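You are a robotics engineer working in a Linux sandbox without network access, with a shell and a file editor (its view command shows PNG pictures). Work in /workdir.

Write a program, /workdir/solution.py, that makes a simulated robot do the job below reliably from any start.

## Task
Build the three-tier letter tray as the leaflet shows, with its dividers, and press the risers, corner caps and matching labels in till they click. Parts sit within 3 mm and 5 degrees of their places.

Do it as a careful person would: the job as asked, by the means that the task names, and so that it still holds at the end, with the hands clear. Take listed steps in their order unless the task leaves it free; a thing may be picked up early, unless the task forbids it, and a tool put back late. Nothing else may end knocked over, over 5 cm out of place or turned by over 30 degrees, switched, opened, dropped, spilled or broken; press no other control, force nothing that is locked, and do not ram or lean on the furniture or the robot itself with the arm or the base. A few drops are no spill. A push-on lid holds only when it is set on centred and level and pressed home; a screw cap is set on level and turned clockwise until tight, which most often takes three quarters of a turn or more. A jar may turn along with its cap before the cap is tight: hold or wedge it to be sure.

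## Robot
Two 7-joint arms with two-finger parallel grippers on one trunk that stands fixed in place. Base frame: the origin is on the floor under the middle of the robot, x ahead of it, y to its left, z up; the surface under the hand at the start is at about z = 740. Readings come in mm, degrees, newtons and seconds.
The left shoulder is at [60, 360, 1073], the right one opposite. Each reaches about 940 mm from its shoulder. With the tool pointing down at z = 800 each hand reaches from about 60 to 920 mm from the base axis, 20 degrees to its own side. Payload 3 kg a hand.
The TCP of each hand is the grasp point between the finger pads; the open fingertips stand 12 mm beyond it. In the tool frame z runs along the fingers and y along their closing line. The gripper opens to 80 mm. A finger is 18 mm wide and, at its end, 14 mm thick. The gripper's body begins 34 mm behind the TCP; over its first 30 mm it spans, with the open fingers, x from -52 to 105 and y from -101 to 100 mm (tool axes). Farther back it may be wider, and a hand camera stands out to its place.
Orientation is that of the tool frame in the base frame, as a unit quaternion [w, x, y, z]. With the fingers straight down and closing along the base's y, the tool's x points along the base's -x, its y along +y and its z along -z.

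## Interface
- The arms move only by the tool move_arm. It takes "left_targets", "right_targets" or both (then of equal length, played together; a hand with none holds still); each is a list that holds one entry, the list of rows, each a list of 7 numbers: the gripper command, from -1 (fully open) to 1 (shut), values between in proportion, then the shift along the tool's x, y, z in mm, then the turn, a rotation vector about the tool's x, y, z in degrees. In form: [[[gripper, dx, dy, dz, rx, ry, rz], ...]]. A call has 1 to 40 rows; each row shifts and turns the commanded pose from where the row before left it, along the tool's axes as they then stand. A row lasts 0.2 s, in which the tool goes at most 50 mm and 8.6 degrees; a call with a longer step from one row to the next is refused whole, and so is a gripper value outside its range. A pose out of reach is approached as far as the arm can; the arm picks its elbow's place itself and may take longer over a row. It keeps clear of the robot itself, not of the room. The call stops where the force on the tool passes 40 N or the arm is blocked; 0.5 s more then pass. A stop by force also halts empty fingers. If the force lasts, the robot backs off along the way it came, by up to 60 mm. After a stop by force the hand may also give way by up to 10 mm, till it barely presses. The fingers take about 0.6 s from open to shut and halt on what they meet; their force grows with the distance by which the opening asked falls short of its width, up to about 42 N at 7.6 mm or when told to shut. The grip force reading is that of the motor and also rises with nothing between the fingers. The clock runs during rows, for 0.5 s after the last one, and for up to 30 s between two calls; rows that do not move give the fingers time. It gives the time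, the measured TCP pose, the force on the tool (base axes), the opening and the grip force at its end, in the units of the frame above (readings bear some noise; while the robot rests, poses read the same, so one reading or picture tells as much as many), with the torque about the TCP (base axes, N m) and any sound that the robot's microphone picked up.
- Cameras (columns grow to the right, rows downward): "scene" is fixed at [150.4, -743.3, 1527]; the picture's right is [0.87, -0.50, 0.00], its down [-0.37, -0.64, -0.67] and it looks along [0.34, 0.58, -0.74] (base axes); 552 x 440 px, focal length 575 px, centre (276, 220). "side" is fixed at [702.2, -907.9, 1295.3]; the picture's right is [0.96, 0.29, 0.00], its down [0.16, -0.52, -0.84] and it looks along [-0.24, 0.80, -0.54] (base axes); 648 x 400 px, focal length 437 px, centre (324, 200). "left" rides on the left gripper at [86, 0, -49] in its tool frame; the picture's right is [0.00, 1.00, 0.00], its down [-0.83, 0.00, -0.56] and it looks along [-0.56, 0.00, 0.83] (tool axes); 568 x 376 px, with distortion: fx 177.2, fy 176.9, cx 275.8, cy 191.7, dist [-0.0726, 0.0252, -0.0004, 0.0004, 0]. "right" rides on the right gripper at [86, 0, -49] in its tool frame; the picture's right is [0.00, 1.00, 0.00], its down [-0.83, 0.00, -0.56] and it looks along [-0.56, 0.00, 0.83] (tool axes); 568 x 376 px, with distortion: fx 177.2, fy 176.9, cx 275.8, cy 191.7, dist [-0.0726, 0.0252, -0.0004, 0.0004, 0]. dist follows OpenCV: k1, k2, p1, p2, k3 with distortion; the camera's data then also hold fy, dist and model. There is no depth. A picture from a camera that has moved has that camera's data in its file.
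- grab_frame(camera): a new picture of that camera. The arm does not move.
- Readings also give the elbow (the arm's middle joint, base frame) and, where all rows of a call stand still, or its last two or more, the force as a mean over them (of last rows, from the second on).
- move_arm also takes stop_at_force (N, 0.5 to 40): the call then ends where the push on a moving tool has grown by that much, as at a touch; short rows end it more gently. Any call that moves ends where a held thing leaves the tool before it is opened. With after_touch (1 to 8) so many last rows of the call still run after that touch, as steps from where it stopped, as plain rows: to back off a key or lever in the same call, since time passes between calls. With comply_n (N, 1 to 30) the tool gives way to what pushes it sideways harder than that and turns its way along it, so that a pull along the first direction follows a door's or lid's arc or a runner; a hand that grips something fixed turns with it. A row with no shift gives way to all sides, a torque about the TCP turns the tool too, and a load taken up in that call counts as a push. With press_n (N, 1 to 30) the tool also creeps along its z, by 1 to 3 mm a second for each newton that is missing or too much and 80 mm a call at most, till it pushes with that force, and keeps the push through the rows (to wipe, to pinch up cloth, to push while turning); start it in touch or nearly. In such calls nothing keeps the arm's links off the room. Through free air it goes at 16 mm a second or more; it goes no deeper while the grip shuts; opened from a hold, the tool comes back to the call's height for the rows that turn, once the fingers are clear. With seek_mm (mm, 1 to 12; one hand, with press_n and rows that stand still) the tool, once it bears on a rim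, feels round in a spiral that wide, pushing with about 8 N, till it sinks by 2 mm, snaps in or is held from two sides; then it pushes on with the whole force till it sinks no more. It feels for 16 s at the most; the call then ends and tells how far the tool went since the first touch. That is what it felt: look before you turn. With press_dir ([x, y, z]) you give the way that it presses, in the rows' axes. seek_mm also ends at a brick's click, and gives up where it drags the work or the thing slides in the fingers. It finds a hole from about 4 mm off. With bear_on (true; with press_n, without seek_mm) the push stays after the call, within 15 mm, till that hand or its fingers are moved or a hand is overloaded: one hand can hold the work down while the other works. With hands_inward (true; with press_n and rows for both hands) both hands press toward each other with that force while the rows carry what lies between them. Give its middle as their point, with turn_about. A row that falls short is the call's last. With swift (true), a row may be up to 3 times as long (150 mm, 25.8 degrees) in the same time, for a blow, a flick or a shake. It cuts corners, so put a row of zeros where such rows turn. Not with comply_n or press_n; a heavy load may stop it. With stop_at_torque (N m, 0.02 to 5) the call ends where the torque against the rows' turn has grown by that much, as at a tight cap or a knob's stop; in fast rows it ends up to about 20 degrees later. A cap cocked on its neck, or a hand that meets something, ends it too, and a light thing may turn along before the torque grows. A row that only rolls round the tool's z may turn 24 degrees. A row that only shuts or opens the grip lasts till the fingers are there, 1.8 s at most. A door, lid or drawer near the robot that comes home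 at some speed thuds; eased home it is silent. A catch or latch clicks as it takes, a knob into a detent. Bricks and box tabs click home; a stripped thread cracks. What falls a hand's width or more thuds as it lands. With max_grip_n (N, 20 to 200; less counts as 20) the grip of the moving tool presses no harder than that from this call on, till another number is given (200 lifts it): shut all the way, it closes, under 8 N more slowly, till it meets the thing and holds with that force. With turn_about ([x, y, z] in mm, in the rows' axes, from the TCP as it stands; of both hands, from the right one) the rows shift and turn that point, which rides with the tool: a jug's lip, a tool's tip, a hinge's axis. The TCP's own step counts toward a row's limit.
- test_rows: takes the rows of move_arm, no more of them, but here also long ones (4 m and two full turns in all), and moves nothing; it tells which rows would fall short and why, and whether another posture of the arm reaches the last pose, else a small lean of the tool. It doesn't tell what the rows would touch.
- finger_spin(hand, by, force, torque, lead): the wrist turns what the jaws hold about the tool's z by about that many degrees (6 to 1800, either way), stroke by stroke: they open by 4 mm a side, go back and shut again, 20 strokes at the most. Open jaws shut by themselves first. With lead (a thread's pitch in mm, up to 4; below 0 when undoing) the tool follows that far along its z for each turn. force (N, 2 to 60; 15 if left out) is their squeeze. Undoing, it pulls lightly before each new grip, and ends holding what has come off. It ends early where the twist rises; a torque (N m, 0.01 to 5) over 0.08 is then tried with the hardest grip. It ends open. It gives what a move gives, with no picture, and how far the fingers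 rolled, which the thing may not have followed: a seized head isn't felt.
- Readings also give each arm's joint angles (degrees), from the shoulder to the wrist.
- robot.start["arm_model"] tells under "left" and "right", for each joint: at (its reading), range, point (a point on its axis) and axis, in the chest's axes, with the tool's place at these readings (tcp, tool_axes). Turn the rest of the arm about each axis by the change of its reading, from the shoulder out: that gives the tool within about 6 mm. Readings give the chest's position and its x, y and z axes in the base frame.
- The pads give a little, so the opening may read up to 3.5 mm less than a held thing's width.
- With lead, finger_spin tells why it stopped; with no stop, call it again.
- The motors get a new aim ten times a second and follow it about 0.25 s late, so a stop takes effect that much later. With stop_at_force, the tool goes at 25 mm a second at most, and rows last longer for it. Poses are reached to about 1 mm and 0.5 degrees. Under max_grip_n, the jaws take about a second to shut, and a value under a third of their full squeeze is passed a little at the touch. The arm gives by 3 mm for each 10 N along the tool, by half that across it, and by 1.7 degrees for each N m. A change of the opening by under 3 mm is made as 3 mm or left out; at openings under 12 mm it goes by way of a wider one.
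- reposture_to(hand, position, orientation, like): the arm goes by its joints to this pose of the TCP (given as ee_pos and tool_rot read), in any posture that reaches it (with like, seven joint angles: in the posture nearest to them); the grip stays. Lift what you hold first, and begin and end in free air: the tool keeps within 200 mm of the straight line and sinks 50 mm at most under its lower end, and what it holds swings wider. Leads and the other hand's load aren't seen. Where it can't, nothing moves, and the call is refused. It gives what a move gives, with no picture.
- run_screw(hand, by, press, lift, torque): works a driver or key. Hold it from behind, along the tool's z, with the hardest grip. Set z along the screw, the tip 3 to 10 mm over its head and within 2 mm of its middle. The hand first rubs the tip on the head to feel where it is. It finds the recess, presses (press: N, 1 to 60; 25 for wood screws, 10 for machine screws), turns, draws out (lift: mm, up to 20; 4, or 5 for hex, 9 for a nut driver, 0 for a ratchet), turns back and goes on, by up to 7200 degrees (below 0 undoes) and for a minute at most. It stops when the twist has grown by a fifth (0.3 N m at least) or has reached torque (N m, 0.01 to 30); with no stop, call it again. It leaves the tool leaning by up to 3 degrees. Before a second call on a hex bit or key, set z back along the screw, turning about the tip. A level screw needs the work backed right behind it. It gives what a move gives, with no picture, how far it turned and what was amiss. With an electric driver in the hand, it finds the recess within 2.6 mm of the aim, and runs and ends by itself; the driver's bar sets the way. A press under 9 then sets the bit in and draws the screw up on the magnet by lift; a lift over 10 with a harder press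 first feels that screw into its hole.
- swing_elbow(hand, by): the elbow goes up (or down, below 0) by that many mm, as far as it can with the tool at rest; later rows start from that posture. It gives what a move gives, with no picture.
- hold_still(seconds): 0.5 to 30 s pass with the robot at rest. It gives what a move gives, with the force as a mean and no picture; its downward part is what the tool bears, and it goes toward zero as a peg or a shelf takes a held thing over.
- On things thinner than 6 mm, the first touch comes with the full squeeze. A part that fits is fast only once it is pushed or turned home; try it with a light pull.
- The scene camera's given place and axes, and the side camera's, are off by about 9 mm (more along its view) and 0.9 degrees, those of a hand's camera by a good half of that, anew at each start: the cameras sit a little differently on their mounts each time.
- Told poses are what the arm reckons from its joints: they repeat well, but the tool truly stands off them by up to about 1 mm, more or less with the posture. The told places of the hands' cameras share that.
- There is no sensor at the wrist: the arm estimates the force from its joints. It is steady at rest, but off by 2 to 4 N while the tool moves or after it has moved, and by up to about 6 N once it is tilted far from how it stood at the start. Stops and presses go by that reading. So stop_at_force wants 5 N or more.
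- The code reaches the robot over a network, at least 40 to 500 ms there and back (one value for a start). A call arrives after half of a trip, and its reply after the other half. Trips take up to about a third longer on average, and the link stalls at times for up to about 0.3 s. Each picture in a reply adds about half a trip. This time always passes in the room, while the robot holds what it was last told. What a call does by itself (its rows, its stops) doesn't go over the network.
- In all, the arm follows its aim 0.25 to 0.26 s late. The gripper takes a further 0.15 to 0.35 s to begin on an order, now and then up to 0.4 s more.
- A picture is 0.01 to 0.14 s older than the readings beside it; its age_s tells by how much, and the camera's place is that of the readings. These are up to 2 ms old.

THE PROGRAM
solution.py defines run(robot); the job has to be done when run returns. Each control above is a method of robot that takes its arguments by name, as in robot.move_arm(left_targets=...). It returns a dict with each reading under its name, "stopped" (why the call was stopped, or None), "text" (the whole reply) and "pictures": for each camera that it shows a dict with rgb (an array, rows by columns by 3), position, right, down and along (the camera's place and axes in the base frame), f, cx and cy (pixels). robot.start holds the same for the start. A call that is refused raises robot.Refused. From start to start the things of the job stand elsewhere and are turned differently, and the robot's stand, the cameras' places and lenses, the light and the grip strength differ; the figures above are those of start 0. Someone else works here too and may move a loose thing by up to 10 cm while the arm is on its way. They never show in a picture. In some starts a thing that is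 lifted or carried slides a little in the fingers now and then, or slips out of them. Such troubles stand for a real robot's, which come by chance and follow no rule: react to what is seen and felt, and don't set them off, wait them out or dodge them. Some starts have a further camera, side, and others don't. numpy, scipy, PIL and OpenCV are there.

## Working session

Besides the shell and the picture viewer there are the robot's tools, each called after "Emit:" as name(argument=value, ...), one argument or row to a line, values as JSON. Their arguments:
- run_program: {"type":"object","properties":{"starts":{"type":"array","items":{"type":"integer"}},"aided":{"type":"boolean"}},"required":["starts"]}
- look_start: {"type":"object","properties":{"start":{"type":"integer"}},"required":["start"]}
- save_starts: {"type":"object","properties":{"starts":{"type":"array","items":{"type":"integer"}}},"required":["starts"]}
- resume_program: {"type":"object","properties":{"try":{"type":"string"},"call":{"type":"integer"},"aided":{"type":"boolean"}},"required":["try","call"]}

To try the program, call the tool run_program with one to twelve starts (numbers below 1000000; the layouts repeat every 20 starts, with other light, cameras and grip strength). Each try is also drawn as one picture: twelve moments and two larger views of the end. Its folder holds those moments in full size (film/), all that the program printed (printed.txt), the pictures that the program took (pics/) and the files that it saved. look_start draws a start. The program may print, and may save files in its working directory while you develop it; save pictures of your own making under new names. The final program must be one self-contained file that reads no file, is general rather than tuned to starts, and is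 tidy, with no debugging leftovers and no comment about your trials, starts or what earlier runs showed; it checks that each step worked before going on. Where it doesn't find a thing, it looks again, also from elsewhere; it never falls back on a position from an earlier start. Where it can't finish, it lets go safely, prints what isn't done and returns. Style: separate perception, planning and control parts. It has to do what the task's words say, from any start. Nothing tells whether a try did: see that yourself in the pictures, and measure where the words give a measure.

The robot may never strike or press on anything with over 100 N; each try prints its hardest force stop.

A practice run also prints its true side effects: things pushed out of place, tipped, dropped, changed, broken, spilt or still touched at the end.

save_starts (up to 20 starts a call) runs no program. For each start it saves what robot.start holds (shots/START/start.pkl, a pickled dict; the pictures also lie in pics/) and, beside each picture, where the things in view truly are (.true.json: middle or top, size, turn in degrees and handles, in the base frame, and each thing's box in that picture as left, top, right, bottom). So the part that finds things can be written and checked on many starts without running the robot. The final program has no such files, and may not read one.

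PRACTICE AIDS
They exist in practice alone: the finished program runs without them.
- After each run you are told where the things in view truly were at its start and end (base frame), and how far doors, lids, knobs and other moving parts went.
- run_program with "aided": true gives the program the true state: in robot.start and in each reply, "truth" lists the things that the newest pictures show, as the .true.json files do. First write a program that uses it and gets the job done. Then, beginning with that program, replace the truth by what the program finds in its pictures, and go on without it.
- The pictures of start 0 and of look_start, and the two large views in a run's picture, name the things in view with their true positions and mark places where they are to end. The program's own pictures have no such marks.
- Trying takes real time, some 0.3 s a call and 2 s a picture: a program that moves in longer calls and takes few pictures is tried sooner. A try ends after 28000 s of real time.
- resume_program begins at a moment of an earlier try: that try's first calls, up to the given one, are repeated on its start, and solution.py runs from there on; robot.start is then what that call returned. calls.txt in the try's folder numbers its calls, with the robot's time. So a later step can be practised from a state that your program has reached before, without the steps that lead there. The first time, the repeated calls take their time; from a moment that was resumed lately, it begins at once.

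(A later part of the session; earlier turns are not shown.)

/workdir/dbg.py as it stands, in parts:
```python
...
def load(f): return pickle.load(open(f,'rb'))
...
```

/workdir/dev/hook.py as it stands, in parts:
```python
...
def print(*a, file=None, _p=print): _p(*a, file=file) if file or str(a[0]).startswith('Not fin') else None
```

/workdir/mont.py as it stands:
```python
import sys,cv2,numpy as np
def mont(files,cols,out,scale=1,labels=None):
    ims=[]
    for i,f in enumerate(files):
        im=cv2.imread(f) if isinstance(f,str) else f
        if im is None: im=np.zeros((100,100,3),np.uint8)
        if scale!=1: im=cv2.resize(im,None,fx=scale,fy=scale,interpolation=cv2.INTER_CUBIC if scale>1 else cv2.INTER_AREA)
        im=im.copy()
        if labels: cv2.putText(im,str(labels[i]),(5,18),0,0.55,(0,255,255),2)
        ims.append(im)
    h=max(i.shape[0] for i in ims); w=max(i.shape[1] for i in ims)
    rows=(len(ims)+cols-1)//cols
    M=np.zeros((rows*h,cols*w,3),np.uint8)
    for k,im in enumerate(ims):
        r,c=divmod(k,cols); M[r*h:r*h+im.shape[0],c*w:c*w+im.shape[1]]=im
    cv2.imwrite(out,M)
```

Emit:
run_program(
  starts=[421,423,425,428,430,432,435,438,444,446,452,455],
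  aided=true,
)

```text
start 421: the program ran to its end; ended at 1168 s after 660 calls; force stops 0; side effects: none; picture: runs/033_start421/film.png
truly, at the start (base frame, mm): teal letter tray middle [490.0, 20.0, 756.0], turned -90.0 degrees; orange letter tray middle [466.0, 447.0, 755.0], turned -110.0 degrees; cream letter tray middle [506.0, -344.0, 755.0], turned -84.0 degrees; tray divider middle [528.0, 227.0, 765.0], turned 0.0 degrees; tray divider middle [528.0, -187.0, 765.0], turned 0.0 degrees; aluminium riser middle [325.0, 173.0, 777.0], turned -90.0 degrees; aluminium riser middle [325.0, -133.0, 777.0], turned -90.0 degrees; aluminium riser middle [375.0, 173.0, 777.0], turned -90.0 degrees; aluminium riser middle [375.0, -133.0, 777.0], turned -90.0 degrees; teal label tab middle [322.0, 227.0, 760.0], turned 0.0 degrees; aluminium riser middle [425.0, 173.0, 777.0], turned -90.0 degrees; aluminium riser middle [425.0, -133.0, 777.0], turned -90.0 degrees; aluminium riser middle [475.0, 173.0, 777.0], turned -90.0 degrees; aluminium riser middle [475.0, -133.0, 777.0], turned -90.0 degrees; orange label tab middle [322.0, -187.0, 760.0], turned 0.0 degrees; corner cap middle [445.0, 278.0, 749.0], turned 25.0 degrees
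truly, at the end (base frame, mm): teal letter tray middle [488.0, 20.0, 756.0], turned -90.0 degrees; orange letter tray middle [488.0, 20.0, 829.0], turned -90.0 degrees; cream letter tray middle [489.0, 20.0, 901.0], turned -90.0 degrees; tray divider middle [464.0, 20.0, 909.0], turned -90.0 degrees; tray divider middle [534.0, 20.0, 909.0], turned 90.0 degrees; aluminium riser middle [591.0, 108.0, 795.0], turned 28.0 degrees; aluminium riser middle [592.0, 108.0, 867.0], turned 60.0 degrees; aluminium riser middle [395.0, 109.0, 795.0], turned -1.0 degrees; aluminium riser middle [591.0, -68.0, 867.0], turned 44.0 degrees; teal label tab middle [378.0, 21.0, 762.0], turned -90.0 degrees; aluminium riser middle [396.0, 108.0, 867.0], turned -106.0 degrees; aluminium riser middle [395.0, -67.0, 795.0], turned -61.0 degrees; aluminium riser middle [395.0, -68.0, 867.0], turned -45.0 degrees; aluminium riser middle [591.0, -68.0, 795.0], turned 44.0 degrees; orange label tab middle [378.0, 21.0, 834.0], turned 90.0 degrees; corner cap middle [592.0, -69.0, 918.0], turned 70.0 degrees

start 423: the program ran to its end; ended at 1450 s after 790 calls; force stops 0; side effects: none; picture: runs/033_start423/film.png
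truly, at the start (base frame, mm): teal letter tray middle [526.0, -24.0, 756.0], turned -93.0 degrees; orange letter tray middle [647.0, 389.0, 755.0], turned -72.0 degrees; cream letter tray middle [476.0, -473.0, 755.0], turned 113.0 degrees; tray divider middle [589.0, 171.0, 765.0], turned 0.0 degrees; tray divider middle [582.0, -226.0, 765.0], turned 0.0 degrees; aluminium riser middle [386.0, 118.0, 777.0], turned -90.0 degrees; aluminium riser middle [379.0, -172.0, 777.0], turned -90.0 degrees; aluminium riser middle [436.0, 118.0, 777.0], turned -90.0 degrees; aluminium riser middle [429.0, -172.0, 777.0], turned -90.0 degrees; teal label tab middle [384.0, 172.0, 760.0], turned 0.0 degrees; aluminium riser middle [486.0, 118.0, 777.0], turned -90.0 degrees; aluminium riser middle [479.0, -172.0, 777.0], turned -90.0 degrees; aluminium riser middle [536.0, 117.0, 777.0], turned -90.0 degrees; aluminium riser middle [529.0, -172.0, 777.0], turned -90.0 degrees; orange label tab middle [376.0, -226.0, 760.0], turned 0.0 degrees; corner cap middle [552.0, 210.0, 749.0], turned 59.0 degrees
truly, at the end (base frame, mm): teal letter tray middle [524.0, -24.0, 756.0], turned -93.0 degrees; orange letter tray middle [525.0, -24.0, 829.0], turned -93.0 degrees; cream letter tray middle [525.0, -23.0, 901.0], turned -93.0 degrees; tray divider middle [589.0, 171.0, 765.0], turned 0.0 degrees; tray divider middle [582.0, -226.0, 765.0], turned 0.0 degrees; aluminium riser middle [632.0, 58.0, 795.0], turned -107.0 degrees; aluminium riser middle [632.0, 59.0, 867.0], turned -79.0 degrees; aluminium riser middle [623.0, -117.0, 795.0], turned -78.0 degrees; aluminium riser middle [624.0, -117.0, 867.0], turned 27.0 degrees; teal label tab middle [414.0, -19.0, 762.0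], turned -93.0 degrees; aluminium riser middle [436.0, 68.0, 795.0], turned -108.0 degrees; aluminium riser middle [428.0, -108.0, 867.0], turned -93.0 degrees; aluminium riser middle [427.0, -108.0, 795.0], turned 87.0 degrees; aluminium riser middle [436.0, 68.0, 867.0], turned 12.0 degrees; orange label tab middle [415.0, -19.0, 834.0], turned 87.0 degrees; corner cap middle [624.0, -116.0, 918.0], turned 116.0 degrees
Not finished, because the cap is not to be found. Left to fit: cap, divider, divider

start 425: the program ran to its end; ended at 1100 s after 612 calls; force stops 0; side effects: none; picture: runs/033_start425/film.png
truly, at the start (base frame, mm): teal letter tray middle [490.0, 20.0, 756.0], turned -90.0 degrees; orange letter tray middle [478.0, 436.0, 755.0], turned 33.0 degrees; cream letter tray middle [410.0, -366.0, 755.0], turned -74.0 degrees; tray divider middle [534.0, 208.0, 765.0], turned -2.0 degrees; tray divider middle [528.0, -187.0, 765.0], turned 0.0 degrees; aluminium riser middle [330.0, 161.0, 777.0], turned -92.0 degrees; aluminium riser middle [325.0, -133.0, 777.0], turned -90.0 degrees; aluminium riser middle [380.0, 159.0, 777.0], turned -92.0 degrees; aluminium riser middle [375.0, -133.0, 777.0], turned -90.0 degrees; teal label tab middle [328.0, 215.0, 760.0], turned -2.0 degrees; aluminium riser middle [429.0, 158.0, 777.0], turned -92.0 degrees; aluminium riser middle [425.0, -133.0, 777.0], turned -90.0 degrees; aluminium riser middle [479.0, 156.0, 777.0], turned -92.0 degrees; aluminium riser middle [475.0, -133.0, 777.0], turned -90.0 degrees; orange label tab middle [322.0, -187.0, 760.0], turned 0.0 degrees; corner cap middle [440.0, 257.0, 749.0], turned -40.0 degrees
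truly, at the end (base frame, mm): teal letter tray middle [488.0, 19.0, 756.0], turned -90.0 degrees; orange letter tray middle [489.0, 19.0, 829.0], turned -90.0 degrees; cream letter tray middle [489.0, 19.0, 901.0], turned -90.0 degrees; tray divider middle [534.0, 18.0, 909.0], turned -90.0 degrees; tray divider middle [464.0, 19.0, 909.0], turned 90.0 degrees; aluminium riser middle [592.0, 107.0, 795.0], turned 29.0 degrees; aluminium riser middle [592.0, 107.0, 867.0], turned 59.0 degrees; aluminium riser middle [591.0, -69.0, 795.0], turned 120.0 degrees; aluminium riser middle [592.0, -69.0, 867.0], turned -92.0 degrees; teal label tab middle [378.0, 20.0, 762.0], turned -90.0 degrees; aluminium riser middle [396.0, 108.0, 795.0], turned -89.0 degrees; aluminium riser middle [396.0, 108.0, 867.0], turned -88.0 degrees; aluminium riser middle [395.0, -68.0, 795.0], turned -137.0 degrees; aluminium riser middle [396.0, -68.0, 867.0], turned -15.0 degrees; orange label tab middle [378.0, 20.0, 834.0], turned 90.0 degrees; corner cap middle [592.0, -70.0, 918.0], turned -129.0 degrees

start 428: the program ran to its end; ended at 1272 s after 737 calls; force stops 0; side effects: none; picture: runs/033_start428/film.png
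truly, at the start (base frame, mm): teal letter tray middle [490.0, 70.0, 756.0], turned -90.0 degrees; orange letter tray middle [511.0, 505.0, 755.0], turned 71.0 degrees; cream letter tray middle [427.0, -389.0, 755.0], turned 121.0 degrees; tray divider middle [528.0, 277.0, 765.0], turned 0.0 degrees; tray divider middle [528.0, -137.0, 765.0], turned 0.0 degrees; aluminium riser middle [325.0, 223.0, 777.0], turned -90.0 degrees; aluminium riser middle [325.0, -83.0, 777.0], turned -90.0 degrees; aluminium riser middle [375.0, 223.0, 777.0], turned -90.0 degrees; aluminium riser middle [375.0, -83.0, 777.0], turned -90.0 degrees; teal label tab middle [322.0, 277.0, 760.0], turned 0.0 degrees; aluminium riser middle [425.0, 223.0, 777.0], turned -90.0 degrees; aluminium riser middle [425.0, -83.0, 777.0], turned -90.0 degrees; aluminium riser middle [475.0, 223.0, 777.0], turned -90.0 degrees; aluminium riser middle [475.0, -83.0, 777.0], turned -90.0 degrees; orange label tab middle [322.0, -137.0, 760.0], turned 0.0 degrees; corner cap middle [508.0, 322.0, 749.0], turned -95.0 degrees
truly, at the end (base frame, mm): teal letter tray middle [489.0, 70.0, 756.0], turned -90.0 degrees; orange letter tray middle [490.0, 71.0, 829.0], turned -90.0 degrees; cream letter tray middle [490.0, 71.0, 901.0], turned -90.0 degrees; tray divider middle [465.0, 71.0, 909.0], turned -90.0 degrees; tray divider middle [535.0, 71.0, 909.0], turned 90.0 degrees; aluminium riser middle [592.0, 158.0, 795.0], turned -75.0 degrees; aluminium riser middle [593.0, 158.0, 867.0], turned 131.0 degrees; aluminium riser middle [396.0, 158.0, 795.0], turned -30.0 degrees; aluminium riser middle [593.0, -18.0, 867.0], turned -91.0 degrees; teal label tab middle [379.0, 70.0, 762.0], turned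 -90.0 degrees; aluminium riser middle [397.0, 159.0, 867.0], turned 180.0 degrees; aluminium riser middle [396.0, -18.0, 795.0], turned -121.0 degrees; aluminium riser middle [397.0, -17.0, 867.0], turned -60.0 degrees; aluminium riser middle [592.0, -18.0, 795.0], turned 27.0 degrees; orange label tab middle [379.0, 71.0, 834.0], turned 90.0 degrees; corner cap middle [397.0, 159.0, 918.0], turned -21.0 degrees

start 430: the program ran to its end; ended at 1105 s after 636 calls; force stops 0; side effects: none; picture: runs/033_start430/film.png
truly, at the start (base frame, mm): teal letter tray middle [519.0, 16.0, 756.0], turned -81.0 degrees; orange letter tray middle [577.0, 415.0, 755.0], turned -109.0 degrees; cream letter tray middle [432.0, -450.0, 755.0], turned -8.0 degrees; tray divider middle [528.0, 227.0, 765.0], turned 0.0 degrees; tray divider middle [528.0, -187.0, 765.0], turned 0.0 degrees; aluminium riser middle [325.0, 173.0, 777.0], turned -90.0 degrees; aluminium riser middle [325.0, -133.0, 777.0], turned -90.0 degrees; aluminium riser middle [375.0, 173.0, 777.0], turned -90.0 degrees; aluminium riser middle [375.0, -133.0, 777.0], turned -90.0 degrees; teal label tab middle [322.0, 227.0, 760.0], turned 0.0 degrees; aluminium riser middle [425.0, 173.0, 777.0], turned -90.0 degrees; aluminium riser middle [425.0, -133.0, 777.0], turned -90.0 degrees; aluminium riser middle [475.0, 173.0, 777.0], turned -90.0 degrees; aluminium riser middle [475.0, -133.0, 777.0], turned -90.0 degrees; orange label tab middle [322.0, -187.0, 760.0], turned 0.0 degrees; corner cap middle [507.0, 255.0, 749.0], turned -63.0 degrees
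truly, at the end (base frame, mm): teal letter tray middle [518.0, 15.0, 756.0], turned -82.0 degrees; orange letter tray middle [519.0, 15.0, 829.0], turned -82.0 degrees; cream letter tray middle [519.0, 15.0, 901.0], turned -82.0 degrees; tray divider middle [495.0, 12.0, 909.0], turned -82.0 degrees; tray divider middle [564.0, 21.0, 909.0], turned 98.0 degrees; aluminium riser middle [608.0, 117.0, 795.0], turned 34.0 degrees; aluminium riser middle [608.0, 117.0, 867.0], turned -127.0 degrees; aluminium riser middle [634.0, -58.0, 867.0], turned 129.0 degrees; aluminium riser middle [439.0, -86.0, 795.0], turned -52.0 degrees; teal label tab middle [409.0, -1.0, 762.0], turned -82.0 degrees; aluminium riser middle [414.0, 88.0, 867.0], turned -157.0 degrees; aluminium riser middle [633.0, -57.0, 795.0], turned 98.0 degrees; aluminium riser middle [440.0, -86.0, 867.0], turned -172.0 degrees; aluminium riser middle [414.0, 89.0, 795.0], turned -170.0 degrees; orange label tab middle [410.0, -1.0, 834.0], turned 98.0 degrees; corner cap middle [609.0, 117.0, 918.0], turned -144.0 degrees

start 432: the program ran to its end; ended at 1054 s after 622 calls; force stops 0; side effects: none; picture: runs/033_start432/film.png
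truly, at the start (base frame, mm): teal letter tray middle [461.0, 18.0, 756.0], turned -94.0 degrees; orange letter tray middle [531.0, 455.0, 755.0], turned -140.0 degrees; cream letter tray middle [431.0, -371.0, 755.0], turned -15.0 degrees; tray divider middle [532.0, 222.0, 765.0], turned -1.0 degrees; tray divider middle [528.0, -187.0, 765.0], turned 0.0 degrees; aluminium riser middle [328.0, 172.0, 777.0], turned -91.0 degrees; aluminium riser middle [325.0, -133.0, 777.0], turned -90.0 degrees; aluminium riser middle [378.0, 171.0, 777.0], turned -91.0 degrees; aluminium riser middle [375.0, -133.0, 777.0], turned -90.0 degrees; teal label tab middle [326.0, 226.0, 760.0], turned -1.0 degrees; aluminium riser middle [428.0, 170.0, 777.0], turned -91.0 degrees; aluminium riser middle [425.0, -133.0, 777.0], turned -90.0 degrees; aluminium riser middle [478.0, 169.0, 777.0], turned -91.0 degrees; aluminium riser middle [475.0, -133.0, 777.0], turned -90.0 degrees; orange label tab middle [322.0, -187.0, 760.0], turned 0.0 degrees; corner cap middle [484.0, 257.0, 749.0], turned 141.0 degrees
truly, at the end (base frame, mm): teal letter tray middle [460.0, 20.0, 756.0], turned -96.0 degrees; orange letter tray middle [460.0, 20.0, 829.0], turned -96.0 degrees; cream letter tray middle [460.0, 21.0, 901.0], turned -96.0 degrees; tray divider middle [435.0, 23.0, 909.0], turned -96.0 degrees; tray divider middle [505.0, 17.0, 909.0], turned 84.0 degrees; aluminium riser middle [571.0, 97.0, 795.0], turned 24.0 degrees; aluminium riser middle [358.0, -58.0, 795.0], turned -155.0 degrees; aluminium riser middle [553.0, -78.0, 795.0], turned -129.0 degrees; aluminium riser middle [554.0, -78.0, 867.0], turned -110.0 degrees; teal label tab middle [350.0, 31.0, 762.0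], turned -96.0 degrees; aluminium riser middle [376.0, 117.0, 795.0], turned -52.0 degrees; aluminium riser middle [359.0, -58.0, 867.0], turned -172.0 degrees; aluminium riser middle [572.0, 97.0, 867.0], turned -21.0 degrees; aluminium riser middle [377.0, 117.0, 867.0], turned 9.0 degrees; orange label tab middle [351.0, 32.0, 834.0], turned 84.0 degrees; corner cap middle [572.0, 98.0, 918.0], turned -146.0 degrees

start 435: the program ran to its end; ended at 2464 s after 1154 calls; force stops 0; side effects: none; picture: runs/033_start435/film.png
truly, at the start (base frame, mm): teal letter tray middle [490.0, 20.0, 756.0], turned -90.0 degrees; orange letter tray middle [399.0, 455.0, 755.0], turned 50.0 degrees; cream letter tray middle [441.0, -380.0, 755.0], turned -86.0 degrees; tray divider middle [528.0, 227.0, 765.0], turned 0.0 degrees; tray divider middle [529.0, -169.0, 765.0], turned 1.0 degrees; aluminium riser middle [325.0, 173.0, 777.0], turned -90.0 degrees; aluminium riser middle [326.0, -118.0, 777.0], turned -89.0 degrees; aluminium riser middle [375.0, 173.0, 777.0], turned -90.0 degrees; aluminium riser middle [376.0, -117.0, 777.0], turned -89.0 degrees; teal label tab middle [322.0, 227.0, 760.0], turned 0.0 degrees; aluminium riser middle [425.0, 173.0, 777.0], turned -90.0 degrees; aluminium riser middle [426.0, -117.0, 777.0], turned -89.0 degrees; aluminium riser middle [475.0, 173.0, 777.0], turned -90.0 degrees; aluminium riser middle [476.0, -116.0, 777.0], turned -89.0 degrees; orange label tab middle [324.0, -172.0, 760.0], turned 1.0 degrees; corner cap middle [522.0, 145.0, 749.0], turned -136.0 degrees
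truly, at the end (base frame, mm): teal letter tray middle [396.0, 11.0, 756.0], turned -90.0 degrees; orange letter tray middle [396.0, 11.0, 829.0], turned -90.0 degrees; cream letter tray middle [396.0, 11.0, 901.0], turned -90.0 degrees; tray divider middle [371.0, 10.0, 909.0], turned -90.0 degrees; tray divider middle [441.0, 11.0, 909.0], turned -90.0 degrees; aluminium riser middle [500.0, 98.0, 795.0], turned -106.0 degrees; aluminium riser middle [500.0, 98.0, 867.0], turned -76.0 degrees; aluminium riser middle [499.0, -78.0, 867.0], turned 121.0 degrees; aluminium riser middle [302.0, -77.0, 795.0], turned -76.0 degrees; teal label tab middle [286.0, 12.0, 762.0], turned -91.0 degrees; aluminium riser middle [304.0, 99.0, 867.0], turned -136.0 degrees; aluminium riser middle [304.0, 99.0, 795.0], turned 74.0 degrees; aluminium riser middle [303.0, -77.0, 867.0], turned 165.0 degrees; aluminium riser middle [498.0, -78.0, 795.0], turned -92.0 degrees; orange label tab middle [286.0, 11.0, 834.0], turned 90.0 degrees; corner cap middle [500.0, 98.0, 918.0], turned 18.0 degrees

start 438: the program ran to its end; ended at 1057 s after 611 calls; force stops 0; side effects: none; picture: runs/033_start438/film.png
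truly, at the start (base frame, mm): teal letter tray middle [473.0, 17.0, 756.0], turned -94.0 degrees; orange letter tray middle [399.0, 400.0, 755.0], turned -175.0 degrees; cream letter tray middle [427.0, -412.0, 755.0], turned -19.0 degrees; tray divider middle [528.0, 227.0, 765.0], turned 0.0 degrees; tray divider middle [528.0, -187.0, 765.0], turned 0.0 degrees; aluminium riser middle [325.0, 173.0, 777.0], turned -90.0 degrees; aluminium riser middle [325.0, -133.0, 777.0], turned -90.0 degrees; aluminium riser middle [375.0, 173.0, 777.0], turned -90.0 degrees; aluminium riser middle [375.0, -133.0, 777.0], turned -90.0 degrees; teal label tab middle [322.0, 227.0, 760.0], turned 0.0 degrees; aluminium riser middle [425.0, 173.0, 777.0], turned -90.0 degrees; aluminium riser middle [425.0, -133.0, 777.0], turned -90.0 degrees; aluminium riser middle [475.0, 173.0, 777.0], turned -90.0 degrees; aluminium riser middle [475.0, -133.0, 777.0], turned -90.0 degrees; orange label tab middle [322.0, -187.0, 760.0], turned 0.0 degrees; corner cap middle [525.0, 173.0, 756.0], turned -90.0 degrees
truly, at the end (base frame, mm): teal letter tray middle [472.0, 22.0, 756.0], turned -96.0 degrees; orange letter tray middle [473.0, 22.0, 829.0], turned -96.0 degrees; cream letter tray middle [473.0, 22.0, 901.0], turned -96.0 degrees; tray divider middle [448.0, 24.0, 909.0], turned -96.0 degrees; tray divider middle [518.0, 18.0, 909.0], turned 84.0 degrees; aluminium riser middle [584.0, 98.0, 795.0], turned -111.0 degrees; aluminium riser middle [371.0, -56.0, 795.0], turned -66.0 degrees; aluminium riser middle [566.0, -77.0, 795.0], turned 23.0 degrees; aluminium riser middle [566.0, -76.0, 867.0], turned -111.0 degrees; teal label tab middle [363.0, 33.0, 762.0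], turned -96.0 degrees; aluminium riser middle [389.0, 119.0, 795.0], turned -66.0 degrees; aluminium riser middle [390.0, 119.0, 867.0], turned -96.0 degrees; aluminium riser middle [585.0, 99.0, 867.0], turned -7.0 degrees; aluminium riser middle [371.0, -56.0, 867.0], turned 174.0 degrees; orange label tab middle [363.0, 34.0, 834.0], turned 84.0 degrees; corner cap middle [372.0, -56.0, 918.0], turned -110.0 degrees

start 444: the program ran to its end; ended at 1166 s after 624 calls; force stops 0; side effects: none; picture: runs/033_start444/film.png
truly, at the start (base frame, mm): teal letter tray middle [490.0, 70.0, 756.0], turned -90.0 degrees; orange letter tray middle [493.0, 456.0, 755.0], turned -92.0 degrees; cream letter tray middle [458.0, -336.0, 755.0], turned -7.0 degrees; tray divider middle [534.0, 260.0, 765.0], turned 1.0 degrees; tray divider middle [528.0, -137.0, 765.0], turned 0.0 degrees; aluminium riser middle [332.0, 202.0, 777.0], turned -89.0 degrees; aluminium riser middle [325.0, -83.0, 777.0], turned -90.0 degrees; aluminium riser middle [382.0, 203.0, 777.0], turned -89.0 degrees; aluminium riser middle [375.0, -83.0, 777.0], turned -90.0 degrees; teal label tab middle [328.0, 256.0, 760.0], turned 1.0 degrees; aluminium riser middle [432.0, 204.0, 777.0], turned -89.0 degrees; aluminium riser middle [425.0, -83.0, 777.0], turned -90.0 degrees; aluminium riser middle [482.0, 205.0, 777.0], turned -89.0 degrees; aluminium riser middle [475.0, -83.0, 777.0], turned -90.0 degrees; orange label tab middle [322.0, -137.0, 760.0], turned 0.0 degrees; corner cap middle [524.0, 325.0, 749.0], turned -96.0 degrees
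truly, at the end (base frame, mm): teal letter tray middle [488.0, 68.0, 756.0], turned -90.0 degrees; orange letter tray middle [488.0, 69.0, 829.0], turned -90.0 degrees; cream letter tray middle [488.0, 69.0, 901.0], turned -90.0 degrees; tray divider middle [534.0, 69.0, 909.0], turned -90.0 degrees; tray divider middle [464.0, 69.0, 909.0], turned 90.0 degrees; aluminium riser middle [591.0, 156.0, 795.0], turned 45.0 degrees; aluminium riser middle [591.0, 157.0, 867.0], turned -105.0 degrees; aluminium riser middle [591.0, -20.0, 795.0], turned 136.0 degrees; aluminium riser middle [592.0, -19.0, 867.0], turned 45.0 degrees; teal label tab middle [378.0, 68.0, 762.0], turned -90.0 degrees; aluminium riser middle [395.0, 156.0, 795.0], turned -106.0 degrees; aluminium riser middle [395.0, 157.0, 867.0], turned -89.0 degrees; aluminium riser middle [395.0, -20.0, 795.0], turned -105.0 degrees; aluminium riser middle [396.0, -19.0, 867.0], turned -90.0 degrees; orange label tab middle [378.0, 69.0, 834.0], turned 90.0 degrees; corner cap middle [591.0, 157.0, 918.0], turned 174.0 degrees

start 446: the program ran to its end; ended at 1265 s after 752 calls; force stops 0; side effects: none; picture: runs/033_start446/film.png
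truly, at the start (base frame, mm): teal letter tray middle [490.0, 20.0, 756.0], turned -87.0 degrees; orange letter tray middle [504.0, 480.0, 755.0], turned 130.0 degrees; cream letter tray middle [439.0, -376.0, 755.0], turned 74.0 degrees; tray divider middle [527.0, 230.0, 765.0], turned 1.0 degrees; tray divider middle [528.0, -187.0, 765.0], turned 0.0 degrees; aluminium riser middle [325.0, 174.0, 777.0], turned -89.0 degrees; aluminium riser middle [325.0, -133.0, 777.0], turned -90.0 degrees; aluminium riser middle [375.0, 174.0, 777.0], turned -89.0 degrees; aluminium riser middle [375.0, -133.0, 777.0], turned -90.0 degrees; teal label tab middle [321.0, 228.0, 760.0], turned 1.0 degrees; aluminium riser middle [425.0, 175.0, 777.0], turned -89.0 degrees; aluminium riser middle [425.0, -133.0, 777.0], turned -90.0 degrees; aluminium riser middle [475.0, 176.0, 777.0], turned -89.0 degrees; aluminium riser middle [475.0, -133.0, 777.0], turned -90.0 degrees; orange label tab middle [322.0, -187.0, 760.0], turned 0.0 degrees; corner cap middle [454.0, 285.0, 749.0], turned 38.0 degrees
truly, at the end (base frame, mm): teal letter tray middle [489.0, 22.0, 756.0], turned -88.0 degrees; orange letter tray middle [489.0, 21.0, 829.0], turned -88.0 degrees; cream letter tray middle [489.0, 21.0, 901.0], turned -88.0 degrees; tray divider middle [464.0, 20.0, 909.0], turned -88.0 degrees; tray divider middle [534.0, 22.0, 909.0], turned 92.0 degrees; aluminium riser middle [588.0, 114.0, 795.0], turned 33.0 degrees; aluminium riser middle [589.0, 113.0, 867.0], turned 63.0 degrees; aluminium riser middle [392.0, 106.0, 795.0], turned -118.0 degrees; aluminium riser middle [596.0, -62.0, 867.0], turned -88.0 degrees; teal label tab middle [378.0, 17.0, 762.0],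 turned -88.0 degrees; aluminium riser middle [393.0, 106.0, 867.0], turned -103.0 degrees; aluminium riser middle [399.0, -70.0, 795.0], turned -133.0 degrees; aluminium riser middle [400.0, -70.0, 867.0], turned 40.0 degrees; aluminium riser middle [595.0, -62.0, 795.0], turned -89.0 degrees; orange label tab middle [379.0, 17.0, 834.0], turned 92.0 degrees; corner cap middle [400.0, -71.0, 918.0], turned 40.0 degrees

start 452: the program ran to its end; ended at 1053 s after 620 calls; force stops 0; side effects: none; picture: runs/033_start452/film.png
truly, at the start (base frame, mm): teal letter tray middle [461.0, 18.0, 756.0], turned -94.0 degrees; orange letter tray middle [531.0, 455.0, 755.0], turned -140.0 degrees; cream letter tray middle [431.0, -371.0, 755.0], turned -15.0 degrees; tray divider middle [532.0, 222.0, 765.0], turned -1.0 degrees; tray divider middle [528.0, -187.0, 765.0], turned 0.0 degrees; aluminium riser middle [328.0, 172.0, 777.0], turned -91.0 degrees; aluminium riser middle [325.0, -133.0, 777.0], turned -90.0 degrees; aluminium riser middle [378.0, 171.0, 777.0], turned -91.0 degrees; aluminium riser middle [375.0, -133.0, 777.0], turned -90.0 degrees; teal label tab middle [326.0, 226.0, 760.0], turned -1.0 degrees; aluminium riser middle [428.0, 170.0, 777.0], turned -91.0 degrees; aluminium riser middle [425.0, -133.0, 777.0], turned -90.0 degrees; aluminium riser middle [478.0, 169.0, 777.0], turned -91.0 degrees; aluminium riser middle [475.0, -133.0, 777.0], turned -90.0 degrees; orange label tab middle [322.0, -187.0, 760.0], turned 0.0 degrees; corner cap middle [484.0, 257.0, 749.0], turned 141.0 degrees
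truly, at the end (base frame, mm): teal letter tray middle [459.0, 23.0, 756.0], turned -98.0 degrees; orange letter tray middle [460.0, 22.0, 829.0], turned -98.0 degrees; cream letter tray middle [460.0, 22.0, 901.0], turned -98.0 degrees; tray divider middle [435.0, 26.0, 909.0], turned -98.0 degrees; tray divider middle [505.0, 15.0, 916.0], turned 82.0 degrees; aluminium riser middle [574.0, 95.0, 795.0], turned 22.0 degrees; aluminium riser middle [355.0, -52.0, 795.0], turned -158.0 degrees; aluminium riser middle [549.0, -79.0, 795.0], turned -129.0 degrees; aluminium riser middle [550.0, -79.0, 867.0], turned -98.0 degrees; teal label tab middle [350.0, 38.0, 762.0], turned -98.0 degrees; aluminium riser middle [380.0, 123.0, 795.0], turned -113.0 degrees; aluminium riser middle [356.0, -52.0, 867.0], turned -69.0 degrees; aluminium riser middle [574.0, 95.0, 867.0], turned -158.0 degrees; aluminium riser middle [380.0, 123.0, 867.0], turned 8.0 degrees; orange label tab middle [351.0, 38.0, 834.0], turned 82.0 degrees; corner cap middle [574.0, 94.0, 918.0], turned -152.0 degrees

start 455: the program ran to its end; ended at 1344 s after 773 calls; force stops 0; side effects: none; picture: runs/033_start455/film.png
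truly, at the start (base frame, mm): teal letter tray middle [490.0, 20.0, 756.0], turned -90.0 degrees; orange letter tray middle [399.0, 455.0, 755.0], turned 50.0 degrees; cream letter tray middle [441.0, -380.0, 755.0], turned -86.0 degrees; tray divider middle [528.0, 227.0, 765.0], turned 0.0 degrees; tray divider middle [529.0, -169.0, 765.0], turned 1.0 degrees; aluminium riser middle [325.0, 173.0, 777.0], turned -90.0 degrees; aluminium riser middle [326.0, -118.0, 777.0], turned -89.0 degrees; aluminium riser middle [375.0, 173.0, 777.0], turned -90.0 degrees; aluminium riser middle [376.0, -117.0, 777.0], turned -89.0 degrees; teal label tab middle [322.0, 227.0, 760.0], turned 0.0 degrees; aluminium riser middle [425.0, 173.0, 777.0], turned -90.0 degrees; aluminium riser middle [426.0, -117.0, 777.0], turned -89.0 degrees; aluminium riser middle [475.0, 173.0, 777.0], turned -90.0 degrees; aluminium riser middle [476.0, -116.0, 777.0], turned -89.0 degrees; orange label tab middle [324.0, -172.0, 760.0], turned 1.0 degrees; corner cap middle [522.0, 145.0, 749.0], turned -136.0 degrees
truly, at the end (base frame, mm): teal letter tray middle [489.0, 20.0, 756.0], turned -92.0 degrees; orange letter tray middle [489.0, 20.0, 829.0], turned -92.0 degrees; cream letter tray middle [489.0, 20.0, 901.0], turned -91.0 degrees; tray divider middle [465.0, 20.0, 909.0], turned -91.0 degrees; tray divider middle [535.0, 19.0, 909.0], turned 89.0 degrees; aluminium riser middle [594.0, 105.0, 795.0], turned -108.0 degrees; aluminium riser middle [594.0, 105.0, 867.0], turned 58.0 degrees; aluminium riser middle [398.0, 111.0, 795.0], turned -122.0 degrees; aluminium riser middle [590.0, -71.0, 867.0], turned 42.0 degrees; teal label tab middle [378.0, 23.0, 762.0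], turned -92.0 degrees; aluminium riser middle [398.0, 110.0, 867.0], turned -47.0 degrees; aluminium riser middle [394.0, -65.0, 795.0], turned 28.0 degrees; aluminium riser middle [394.0, -66.0, 867.0], turned 164.0 degrees; aluminium riser middle [589.0, -71.0, 795.0], turned 28.0 degrees; orange label tab middle [379.0, 23.0, 834.0], turned 88.0 degrees; corner cap middle [595.0, 105.0, 918.0], turned 88.0 degrees
```

```bash
cd /workdir; python lg.py -q runs/033_* | cut -c1-330; tail -22 runs/033_start452/log.txt | cut -c1-170
```

```text
== runs/033_start421
[67] cap r l0 w6  SETDOWN t764.8
[511] cap r l0 w6 HAND !![513]is_not_where_it_was
[536] cap r l0 w6 HAND t5.9 p*-0.8 OK
== runs/033_start423
[126] teal label l l0 w4  t7.9 p:5.3 t9.3 p:9.5 t6.0 p:0.1 p*-1.1 OK
[568] cap l l12 w17  !![579]the_part_slipped_out_of_the_fingers !![788]LOST_is_not_to_be_found
== runs/033_start425
== runs/033_start428
[75] cap r l36 w17  SETDOWN t765.3
[99] cap r l12 w17  SETDOWN t756.6
[303] riser l l0 w13  !![312]the_part_slipped_out_of_the_fingers F0.76@552,122,847
[641] cap r l0 w6 HAND t0.9 p*-0.5 OK
== runs/033_start430
[200] orange tray l l0 w3  !![209]the_part_slipped_out_of_the_fingers
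== runs/033_start432
[358] cream tray r l0 w3  !![360]the_cream_tray_is_not_where_it_was
[569] divider r l0 w2  t22.7 p:21.9 t23.7 p:23.1 t4.2 p:0.9 OK
== runs/033_start435
[67] cap l l36 w17  SETDOWN t766.1
[319] orange label r l0 w4  t7.5 p:6.0 t8.3 p:8.3 t6.6 p:1.7 p*-0.6 OK
[485] cap l l14 w17  t-0.0 p:-2.2 p:-2.7 !![514]is_awry_in_the_fingers SETDOWN t763.3
[586] cream label l l0 w4  !![595]the_part_slipped_out_of_the_fingers F0.48@522,142,754 !![633]SLID_4_True_[_1._-13.]
[636] cream label l l12 w48  !![638]is_not_where_it_was F0.43@519,146,754 F0.32@499,143,754 F0.34@603,-44,903 F0.5@345,149,754
[689] cream label l l0 w4 HAND !![691]is_not_where_it_was F0.51@518,142,754
[713] cream label l l0 w48  !![715]is_not_where_it_was F0.42@521,140,742 F0.03@588,-12,911 F0.17@442,148,764 F0.27@537,143,754 F0.21@444,-191,754 F0.06@342,-199,751 F0.1@429,-69,901 F0.12@430,109,754 F0.0@505,87,754 F0.2@505,229,766 !![916]SLID_3_True_[-119._0.]
[919] cream label l l36 w48  t754.4 SETDOWN t754.5 F0.63@540,350,743 !![953]the_left_hand_met_something
[970] cream label l l0 w47 HAND t751.8 t6.2 p:5.4 t1.7 p*0.1 OK
[1032] cap r l0 w6 HAND t0.1 p*-1.0 OK
== runs/033_start438
== runs/033_start444
[491] cap r l12 w17  !![493]is_not_where_it_was
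[507] cap r l12 w17  !![509]is_not_where_it_was
== runs/033_start446
[73] cap l l14 w17  SETDOWN t758.0
[155] teal label l l0 w4  t5.2 p:5.2 t9.4 p:9.3 t3.3 p*1.8 OK
[403] riser l l0 w13  !![412]the_part_slipped_out_of_the_fingers F0.64@430,191,761
[434] riser l l0 w60  SETDOWN t753.5 F0.85@380,326,747
[459] riser l l0 w13 HAND t1.2 p*-0.3 OK
[692] divider r l0 w2  t23.0 p:20.1 p:16.9 p:13.7 p:10.8 t21.9 p:17.7 p:15.8 p:12.1 p:8.6 t-0.2 p:-1.5 OK
== runs/033_start452
== runs/033_start455
[67] cap l l36 w17  SETDOWN t766.3
[403] cream tray r l0 w3  !![405]the_cream_tray_is_not_where_it_was
[544] cap r l0 w6 HAND t0.2 p*-1.3 OK
[651] divider r l0 w2  t18.7 p:13.4 p:12.6 t20.6 p:11.4 p:11.4 t19.5 p:13.2 p:13.2 t24.3 p:18.6 p:15.0 p:14.6 t18.6 p:14.8 p:14.8 t23.8 p:17.6 p:12.9 p:12.8 t0.4 p:0.4 OK
[557]   refit cream tray [-0.43  0.47  0.    0.    0.    0.09] 0.80 693
[567]   touch [-0.26 -0.16 27.35] -> [ 0.03 -0.03 -1.34] lean 0 True yaw 0.01 0.01 T [-0.02 -0.13 -0.17]
[569]   press (8,) False [ 0.12 -0.01 -1.14]
[572]   refit cream tray [ 0.49 -0.02  0.    0.    0.    0.06] 0.61 759
[572]   stands_at [436.  26. 890.] True
[572] DONE divider
[575] PICK divider [ 528. -187.  746.] right hd 0 lean 0 w 2.3 cost 2.6  cpu 81
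[577]   refit rack [-0.03  0.49  0.    0.    0.   -0.03] 0.98 653
[584]   closed 2.4 [ 0.35  0.24 -0.3 ]
[587]   held divider [-0.64  0.05  0.81 -0.01 -0.57 -0.04] 0.93 352 0.93 True
[587]   refit cream tray [ 0.33 -1.16  0.    0.    0.   -0.07] 0.78 1029
[593]   touch [ 0.19 -0.33 28.47] -> [ 0.52 -0.84 23.1 ] lean 0 True yaw -0.34 -0.34 T [ 0.08 -0.1  -0.02]
[595]   press (8,) False [-0.17 -0.98 15.2 ]
[597]   press (8,) False [-0.19 -0.8  10.95]
[599]   press (8,) False [-0.05 -0.88 10.91]
[602]   held divider [-3.15  0.04  0.49 -0.02 -2.18 -0.01] 0.86 327 0.86 True
[602]   refit cream tray [-1.04  1.32  0.    0.    0.    0.13] 0.86 1095
[613]   touch [-0.37 -0.51 27.82] -> [-0.78  0.25  5.54] lean 2 True yaw -0.08 -0.08 T [-0.05 -0.13 -0.17]
[615]   press (8,) False [-0.75 -0.3   2.78]
[618]   refit cream tray [-0.09 -2.04  0.    0.    0.   -0.16] 0.79 1302
[618]   stands_at [505.  15. 890.] True
[618] DONE divider
```

```bash
cd /workdir && python lg.py runs/02[4-9]_* runs/03* 2>/dev/null | grep " divider " | grep " t" | sed 's/^\[[0-9]*\] divider //; s/ F0.*//' | awk '{h=$1; s=""; for(i=4;i<=NF;i++) s=s" "$i; n=split($4,a,"t"); if (a[2]+0>3 && a[2]+0<100) print h,s; else c[h]++} END{for(k in c) print k,c[k],"clean"}' | cut -c1-200; python lg.py runs/02[4-9]_* runs/03* 2>/dev/null | grep " divider " | grep -o "p:[-0-9.]* OK" | sed 's/p://; s/ OK//' | sort -n | tr '\n' ' '
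```

```text
l  t4.8 p:4.8 t4.2 p:4.2 t3.9 p:3.8 t3.4 p:3.4 t3.4 p:3.4 t3.2 p:3.1 t27.6 p:21.8 t27.6 p:26.6 t26.0 p:3.6 t3.5 p:2.7 OK
r  t22.2 p:7.7 t21.6 p:10.3 t19.5 p:6.4 t22.8 p:20.1 t22.2 p:19.9 t-1.6 p:-2.0 OK
r  t4.0 p:2.9 OK
l  t23.1 p:7.0 p:1.3 OK
r  t21.0 p:3.1 p:-1.0 OK
l 15 clean
r 16 clean
-4.1 -2.0 -1.0 -0.5 -0.3 -0.2 -0.1 0.0 0.1 0.4 0.5 0.8 1.0 1.1 1.1 1.2 1.2 1.2 1.3 1.3 1.4 1.5 1.6 1.6 1.7 1.7 1.8 1.8 2.0 2.0 2.1 2.2 2.7 2.9 
```

```bash
cd /workdir && awk -F'[][]' '($2>=566 && $2<=800)' runs/033_start423/log.txt | grep -v "refit " | cut -c1-170 | head -40; python - <<'E'
from dbg import *
import glob
for f in sorted(glob.glob('runs/033_start423/v*.pkl')):
    r=load(f)
    if r['call']>579:
        c=[t['centre']+[t['tilt']] for t in r['truth'] if 'cap' in t['name']]
        print(r['call'],r['side'][0],r['tool'][:3,3].round(),c) if r['call']<600 else 0
E
awk '$1>=574 && $1<=581' runs/033_start423/joints.txt | cut -c1-120
```

```text
[568] PICK cap [635. 116. 754.] left hd -105 lean 12 w 16.7 cost 15.3  cpu 80
[577]   closed 16.9 [-0.51  0.06 -0.67]
[579]   # ['stopped in row 14 (left hand): the held thing left the tool; the commanded pose is now the measured one']
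[579] TROUBLE the part slipped out of the fingers
[590]   likely [[469.0, -65.0, 905.0], [728.0, -82.0, 759.0], [504.0, 242.0, 759.0]]
[590]   stands_at [ 429. -107.  917.] True
[606]   cap 0.41 [468.79 -64.   896.23] tilt 0 yaw 0
[614]   cap 0.05 [724.25 -83.45 748.69] tilt 90 yaw 10
[624]   cap 0.03 [504.21 242.79 747.5 ] tilt 0 yaw 0
[656]   likely [[471.0, -64.0, 905.0], [714.0, -76.0, 759.0]]
[690]   likely [[473.0, -64.0, 905.0]]
[701]   likely [[470.0, -65.0, 905.0]]
[703]   test right hand would fall short: row 4, 5 (row 4: the arm would meet the other arm; short by 5.0 mm and 2.0 degrees; no clear posture reaches the last pose from 
[712]   cap 0.43 [468.86 -64.22 896.18] tilt 0 yaw 0
[746]   likely [[471.0, -64.0, 905.0], [712.0, -72.0, 759.0]]
[754]   cap 0.02 [711.43 -75.1  748.69] tilt 90 yaw 39
[788]   likely [[473.0, -64.0, 905.0]]
[788] TROUBLE LOST the cap is not to be found
584 r [447. -63. 985.] [[624.0, -116.0, 918.0, 0]]
587 r [ 463. -100.  966.] [[624.0, -116.0, 918.0, 0]]
590 r [542. -61. 944.] [[624.0, -116.0, 918.0, 0]]
595 r [ 402. -153.  952.] [[624.0, -116.0, 918.0, 0]]
598 r [ 454. -153.  951.] [[624.0, -116.0, 918.0, 0]]
574 move_arm [636, 116, 772, 6, 41, 15, 110, 5, 30, -92] [390, -610, 1050, -35, -22, -2, 145, -1, 57, -2]
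575 move_arm [637, 117, 770, 7, 41, 15, 109, 4, 30, -91] [390, -610, 1050, -35, -22, -2, 145, -1, 57, -2]
576 move_arm [636, 116, 771, 6, 41, 15, 109, 5, 30, -91] [390, -610, 1050, -35, -22, -2, 145, -1, 57, -2]
577 move_arm [636, 116, 771, 6, 41, 15, 109, 5, 30, -91] [390, -610, 1050, -35, -22, -2, 145, -1, 57, -2]
578 move_arm [636, 116, 783, 6, 40, 15, 110, 5, 31, -91] [390, -610, 1050, -35, -22, -2, 145, -1, 57, -2]
579 move_arm [433, -103, 973, 32, 10, 20, 125, -8, 33, 8] [390, -610, 1050, -35, -22, -2, 145, -1, 57, -2]
580 move_arm [390, 610, 1050, -18, -23, -18, 145, -8, 57, 4] [390, -610, 1050, -35, -22, -2, 145, -1, 57, -2]
581 reposture_to [390, 610, 1050, -34, -22, -3, 145, -1, 57, -1] [390, -610, 1050, -35, -22, -2, 145, -1, 57, -2]
```

```bash
cd /workdir && ls runs/033_start423/v0[67]*.pkl | sed 's/.*v0//; s/.pkl//' | tr '\n' ' '; python sh.py -r 45 -s 3 -c 4 033/423:603:469,-64,898 033/423:606:469,-64,898 033/423:709:469,-64,898 033/423:712:469,-64,898 033/423:584:469,-64,898 033/423:587:469,-64,898 033/423:590:469,-64,898; sed -n 1,30p sh.py
```

```text
603 606 611 614 621 624 627 630 633 636 639 644 647 650 653 656 661 664 667 670 673 678 681 684 687 690 695 698 701 709 712 717 720 723 726 729 734 737 740 743 746 751 754 759 762 765 768 771 776 779 782 785 788 # sh.py [-r radius] [-s scale] run/start:call[:name or x,y,z] ... -> v/a.png, the believed scene drawn on the left
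from dbg import *
import sys,glob
a=sys.argv[1:]; R,SC,COLS=60,3,2
while a[0].startswith('-'):
    k,x=a[:2]; a=a[2:]
    if k=='-r': R=int(x)
    if k=='-s': SC=int(x)
    if k=='-c': COLS=int(x)
ims=[]
for spec in a:
    d,c,*w=spec.split(':'); d='runs/'+d.replace('/','_start')
    f=min(glob.glob(d+'/v*.pkl'),key=lambda f:abs(int(f[-8:-4])-int(c))); r=load(f); sc=scene_of(r['scene']); v=V(r)
    if w and w[0][0].isdigit(): p=np.array(eval(w[0]),float)
    elif w and w[0]!='all': p=min(sc.all(w[0].replace('_',' ')),key=lambda t:norm(t.middle-v.tool[:3,3])).middle
    else: p=v.tool[:3,3]
    ms=[match_group(v,[(t.shape,t.pose)],sc.apart_from(t),2) for t in sc.things]
    if w and w[0]=='all': ims.append(draw(v,ms,SC))
    else: ims.append(np.hstack([crop_at(v,p,R,SC,ms),crop_at(v,p,R,SC)]))
while len(ims)%COLS and len(ims)>1: ims.append(ims[0]*0)
cv2.imwrite('v/a.png',np.vstack([np.hstack(ims[k:k+COLS]) for k in range(0,len(ims),COLS)]))
```

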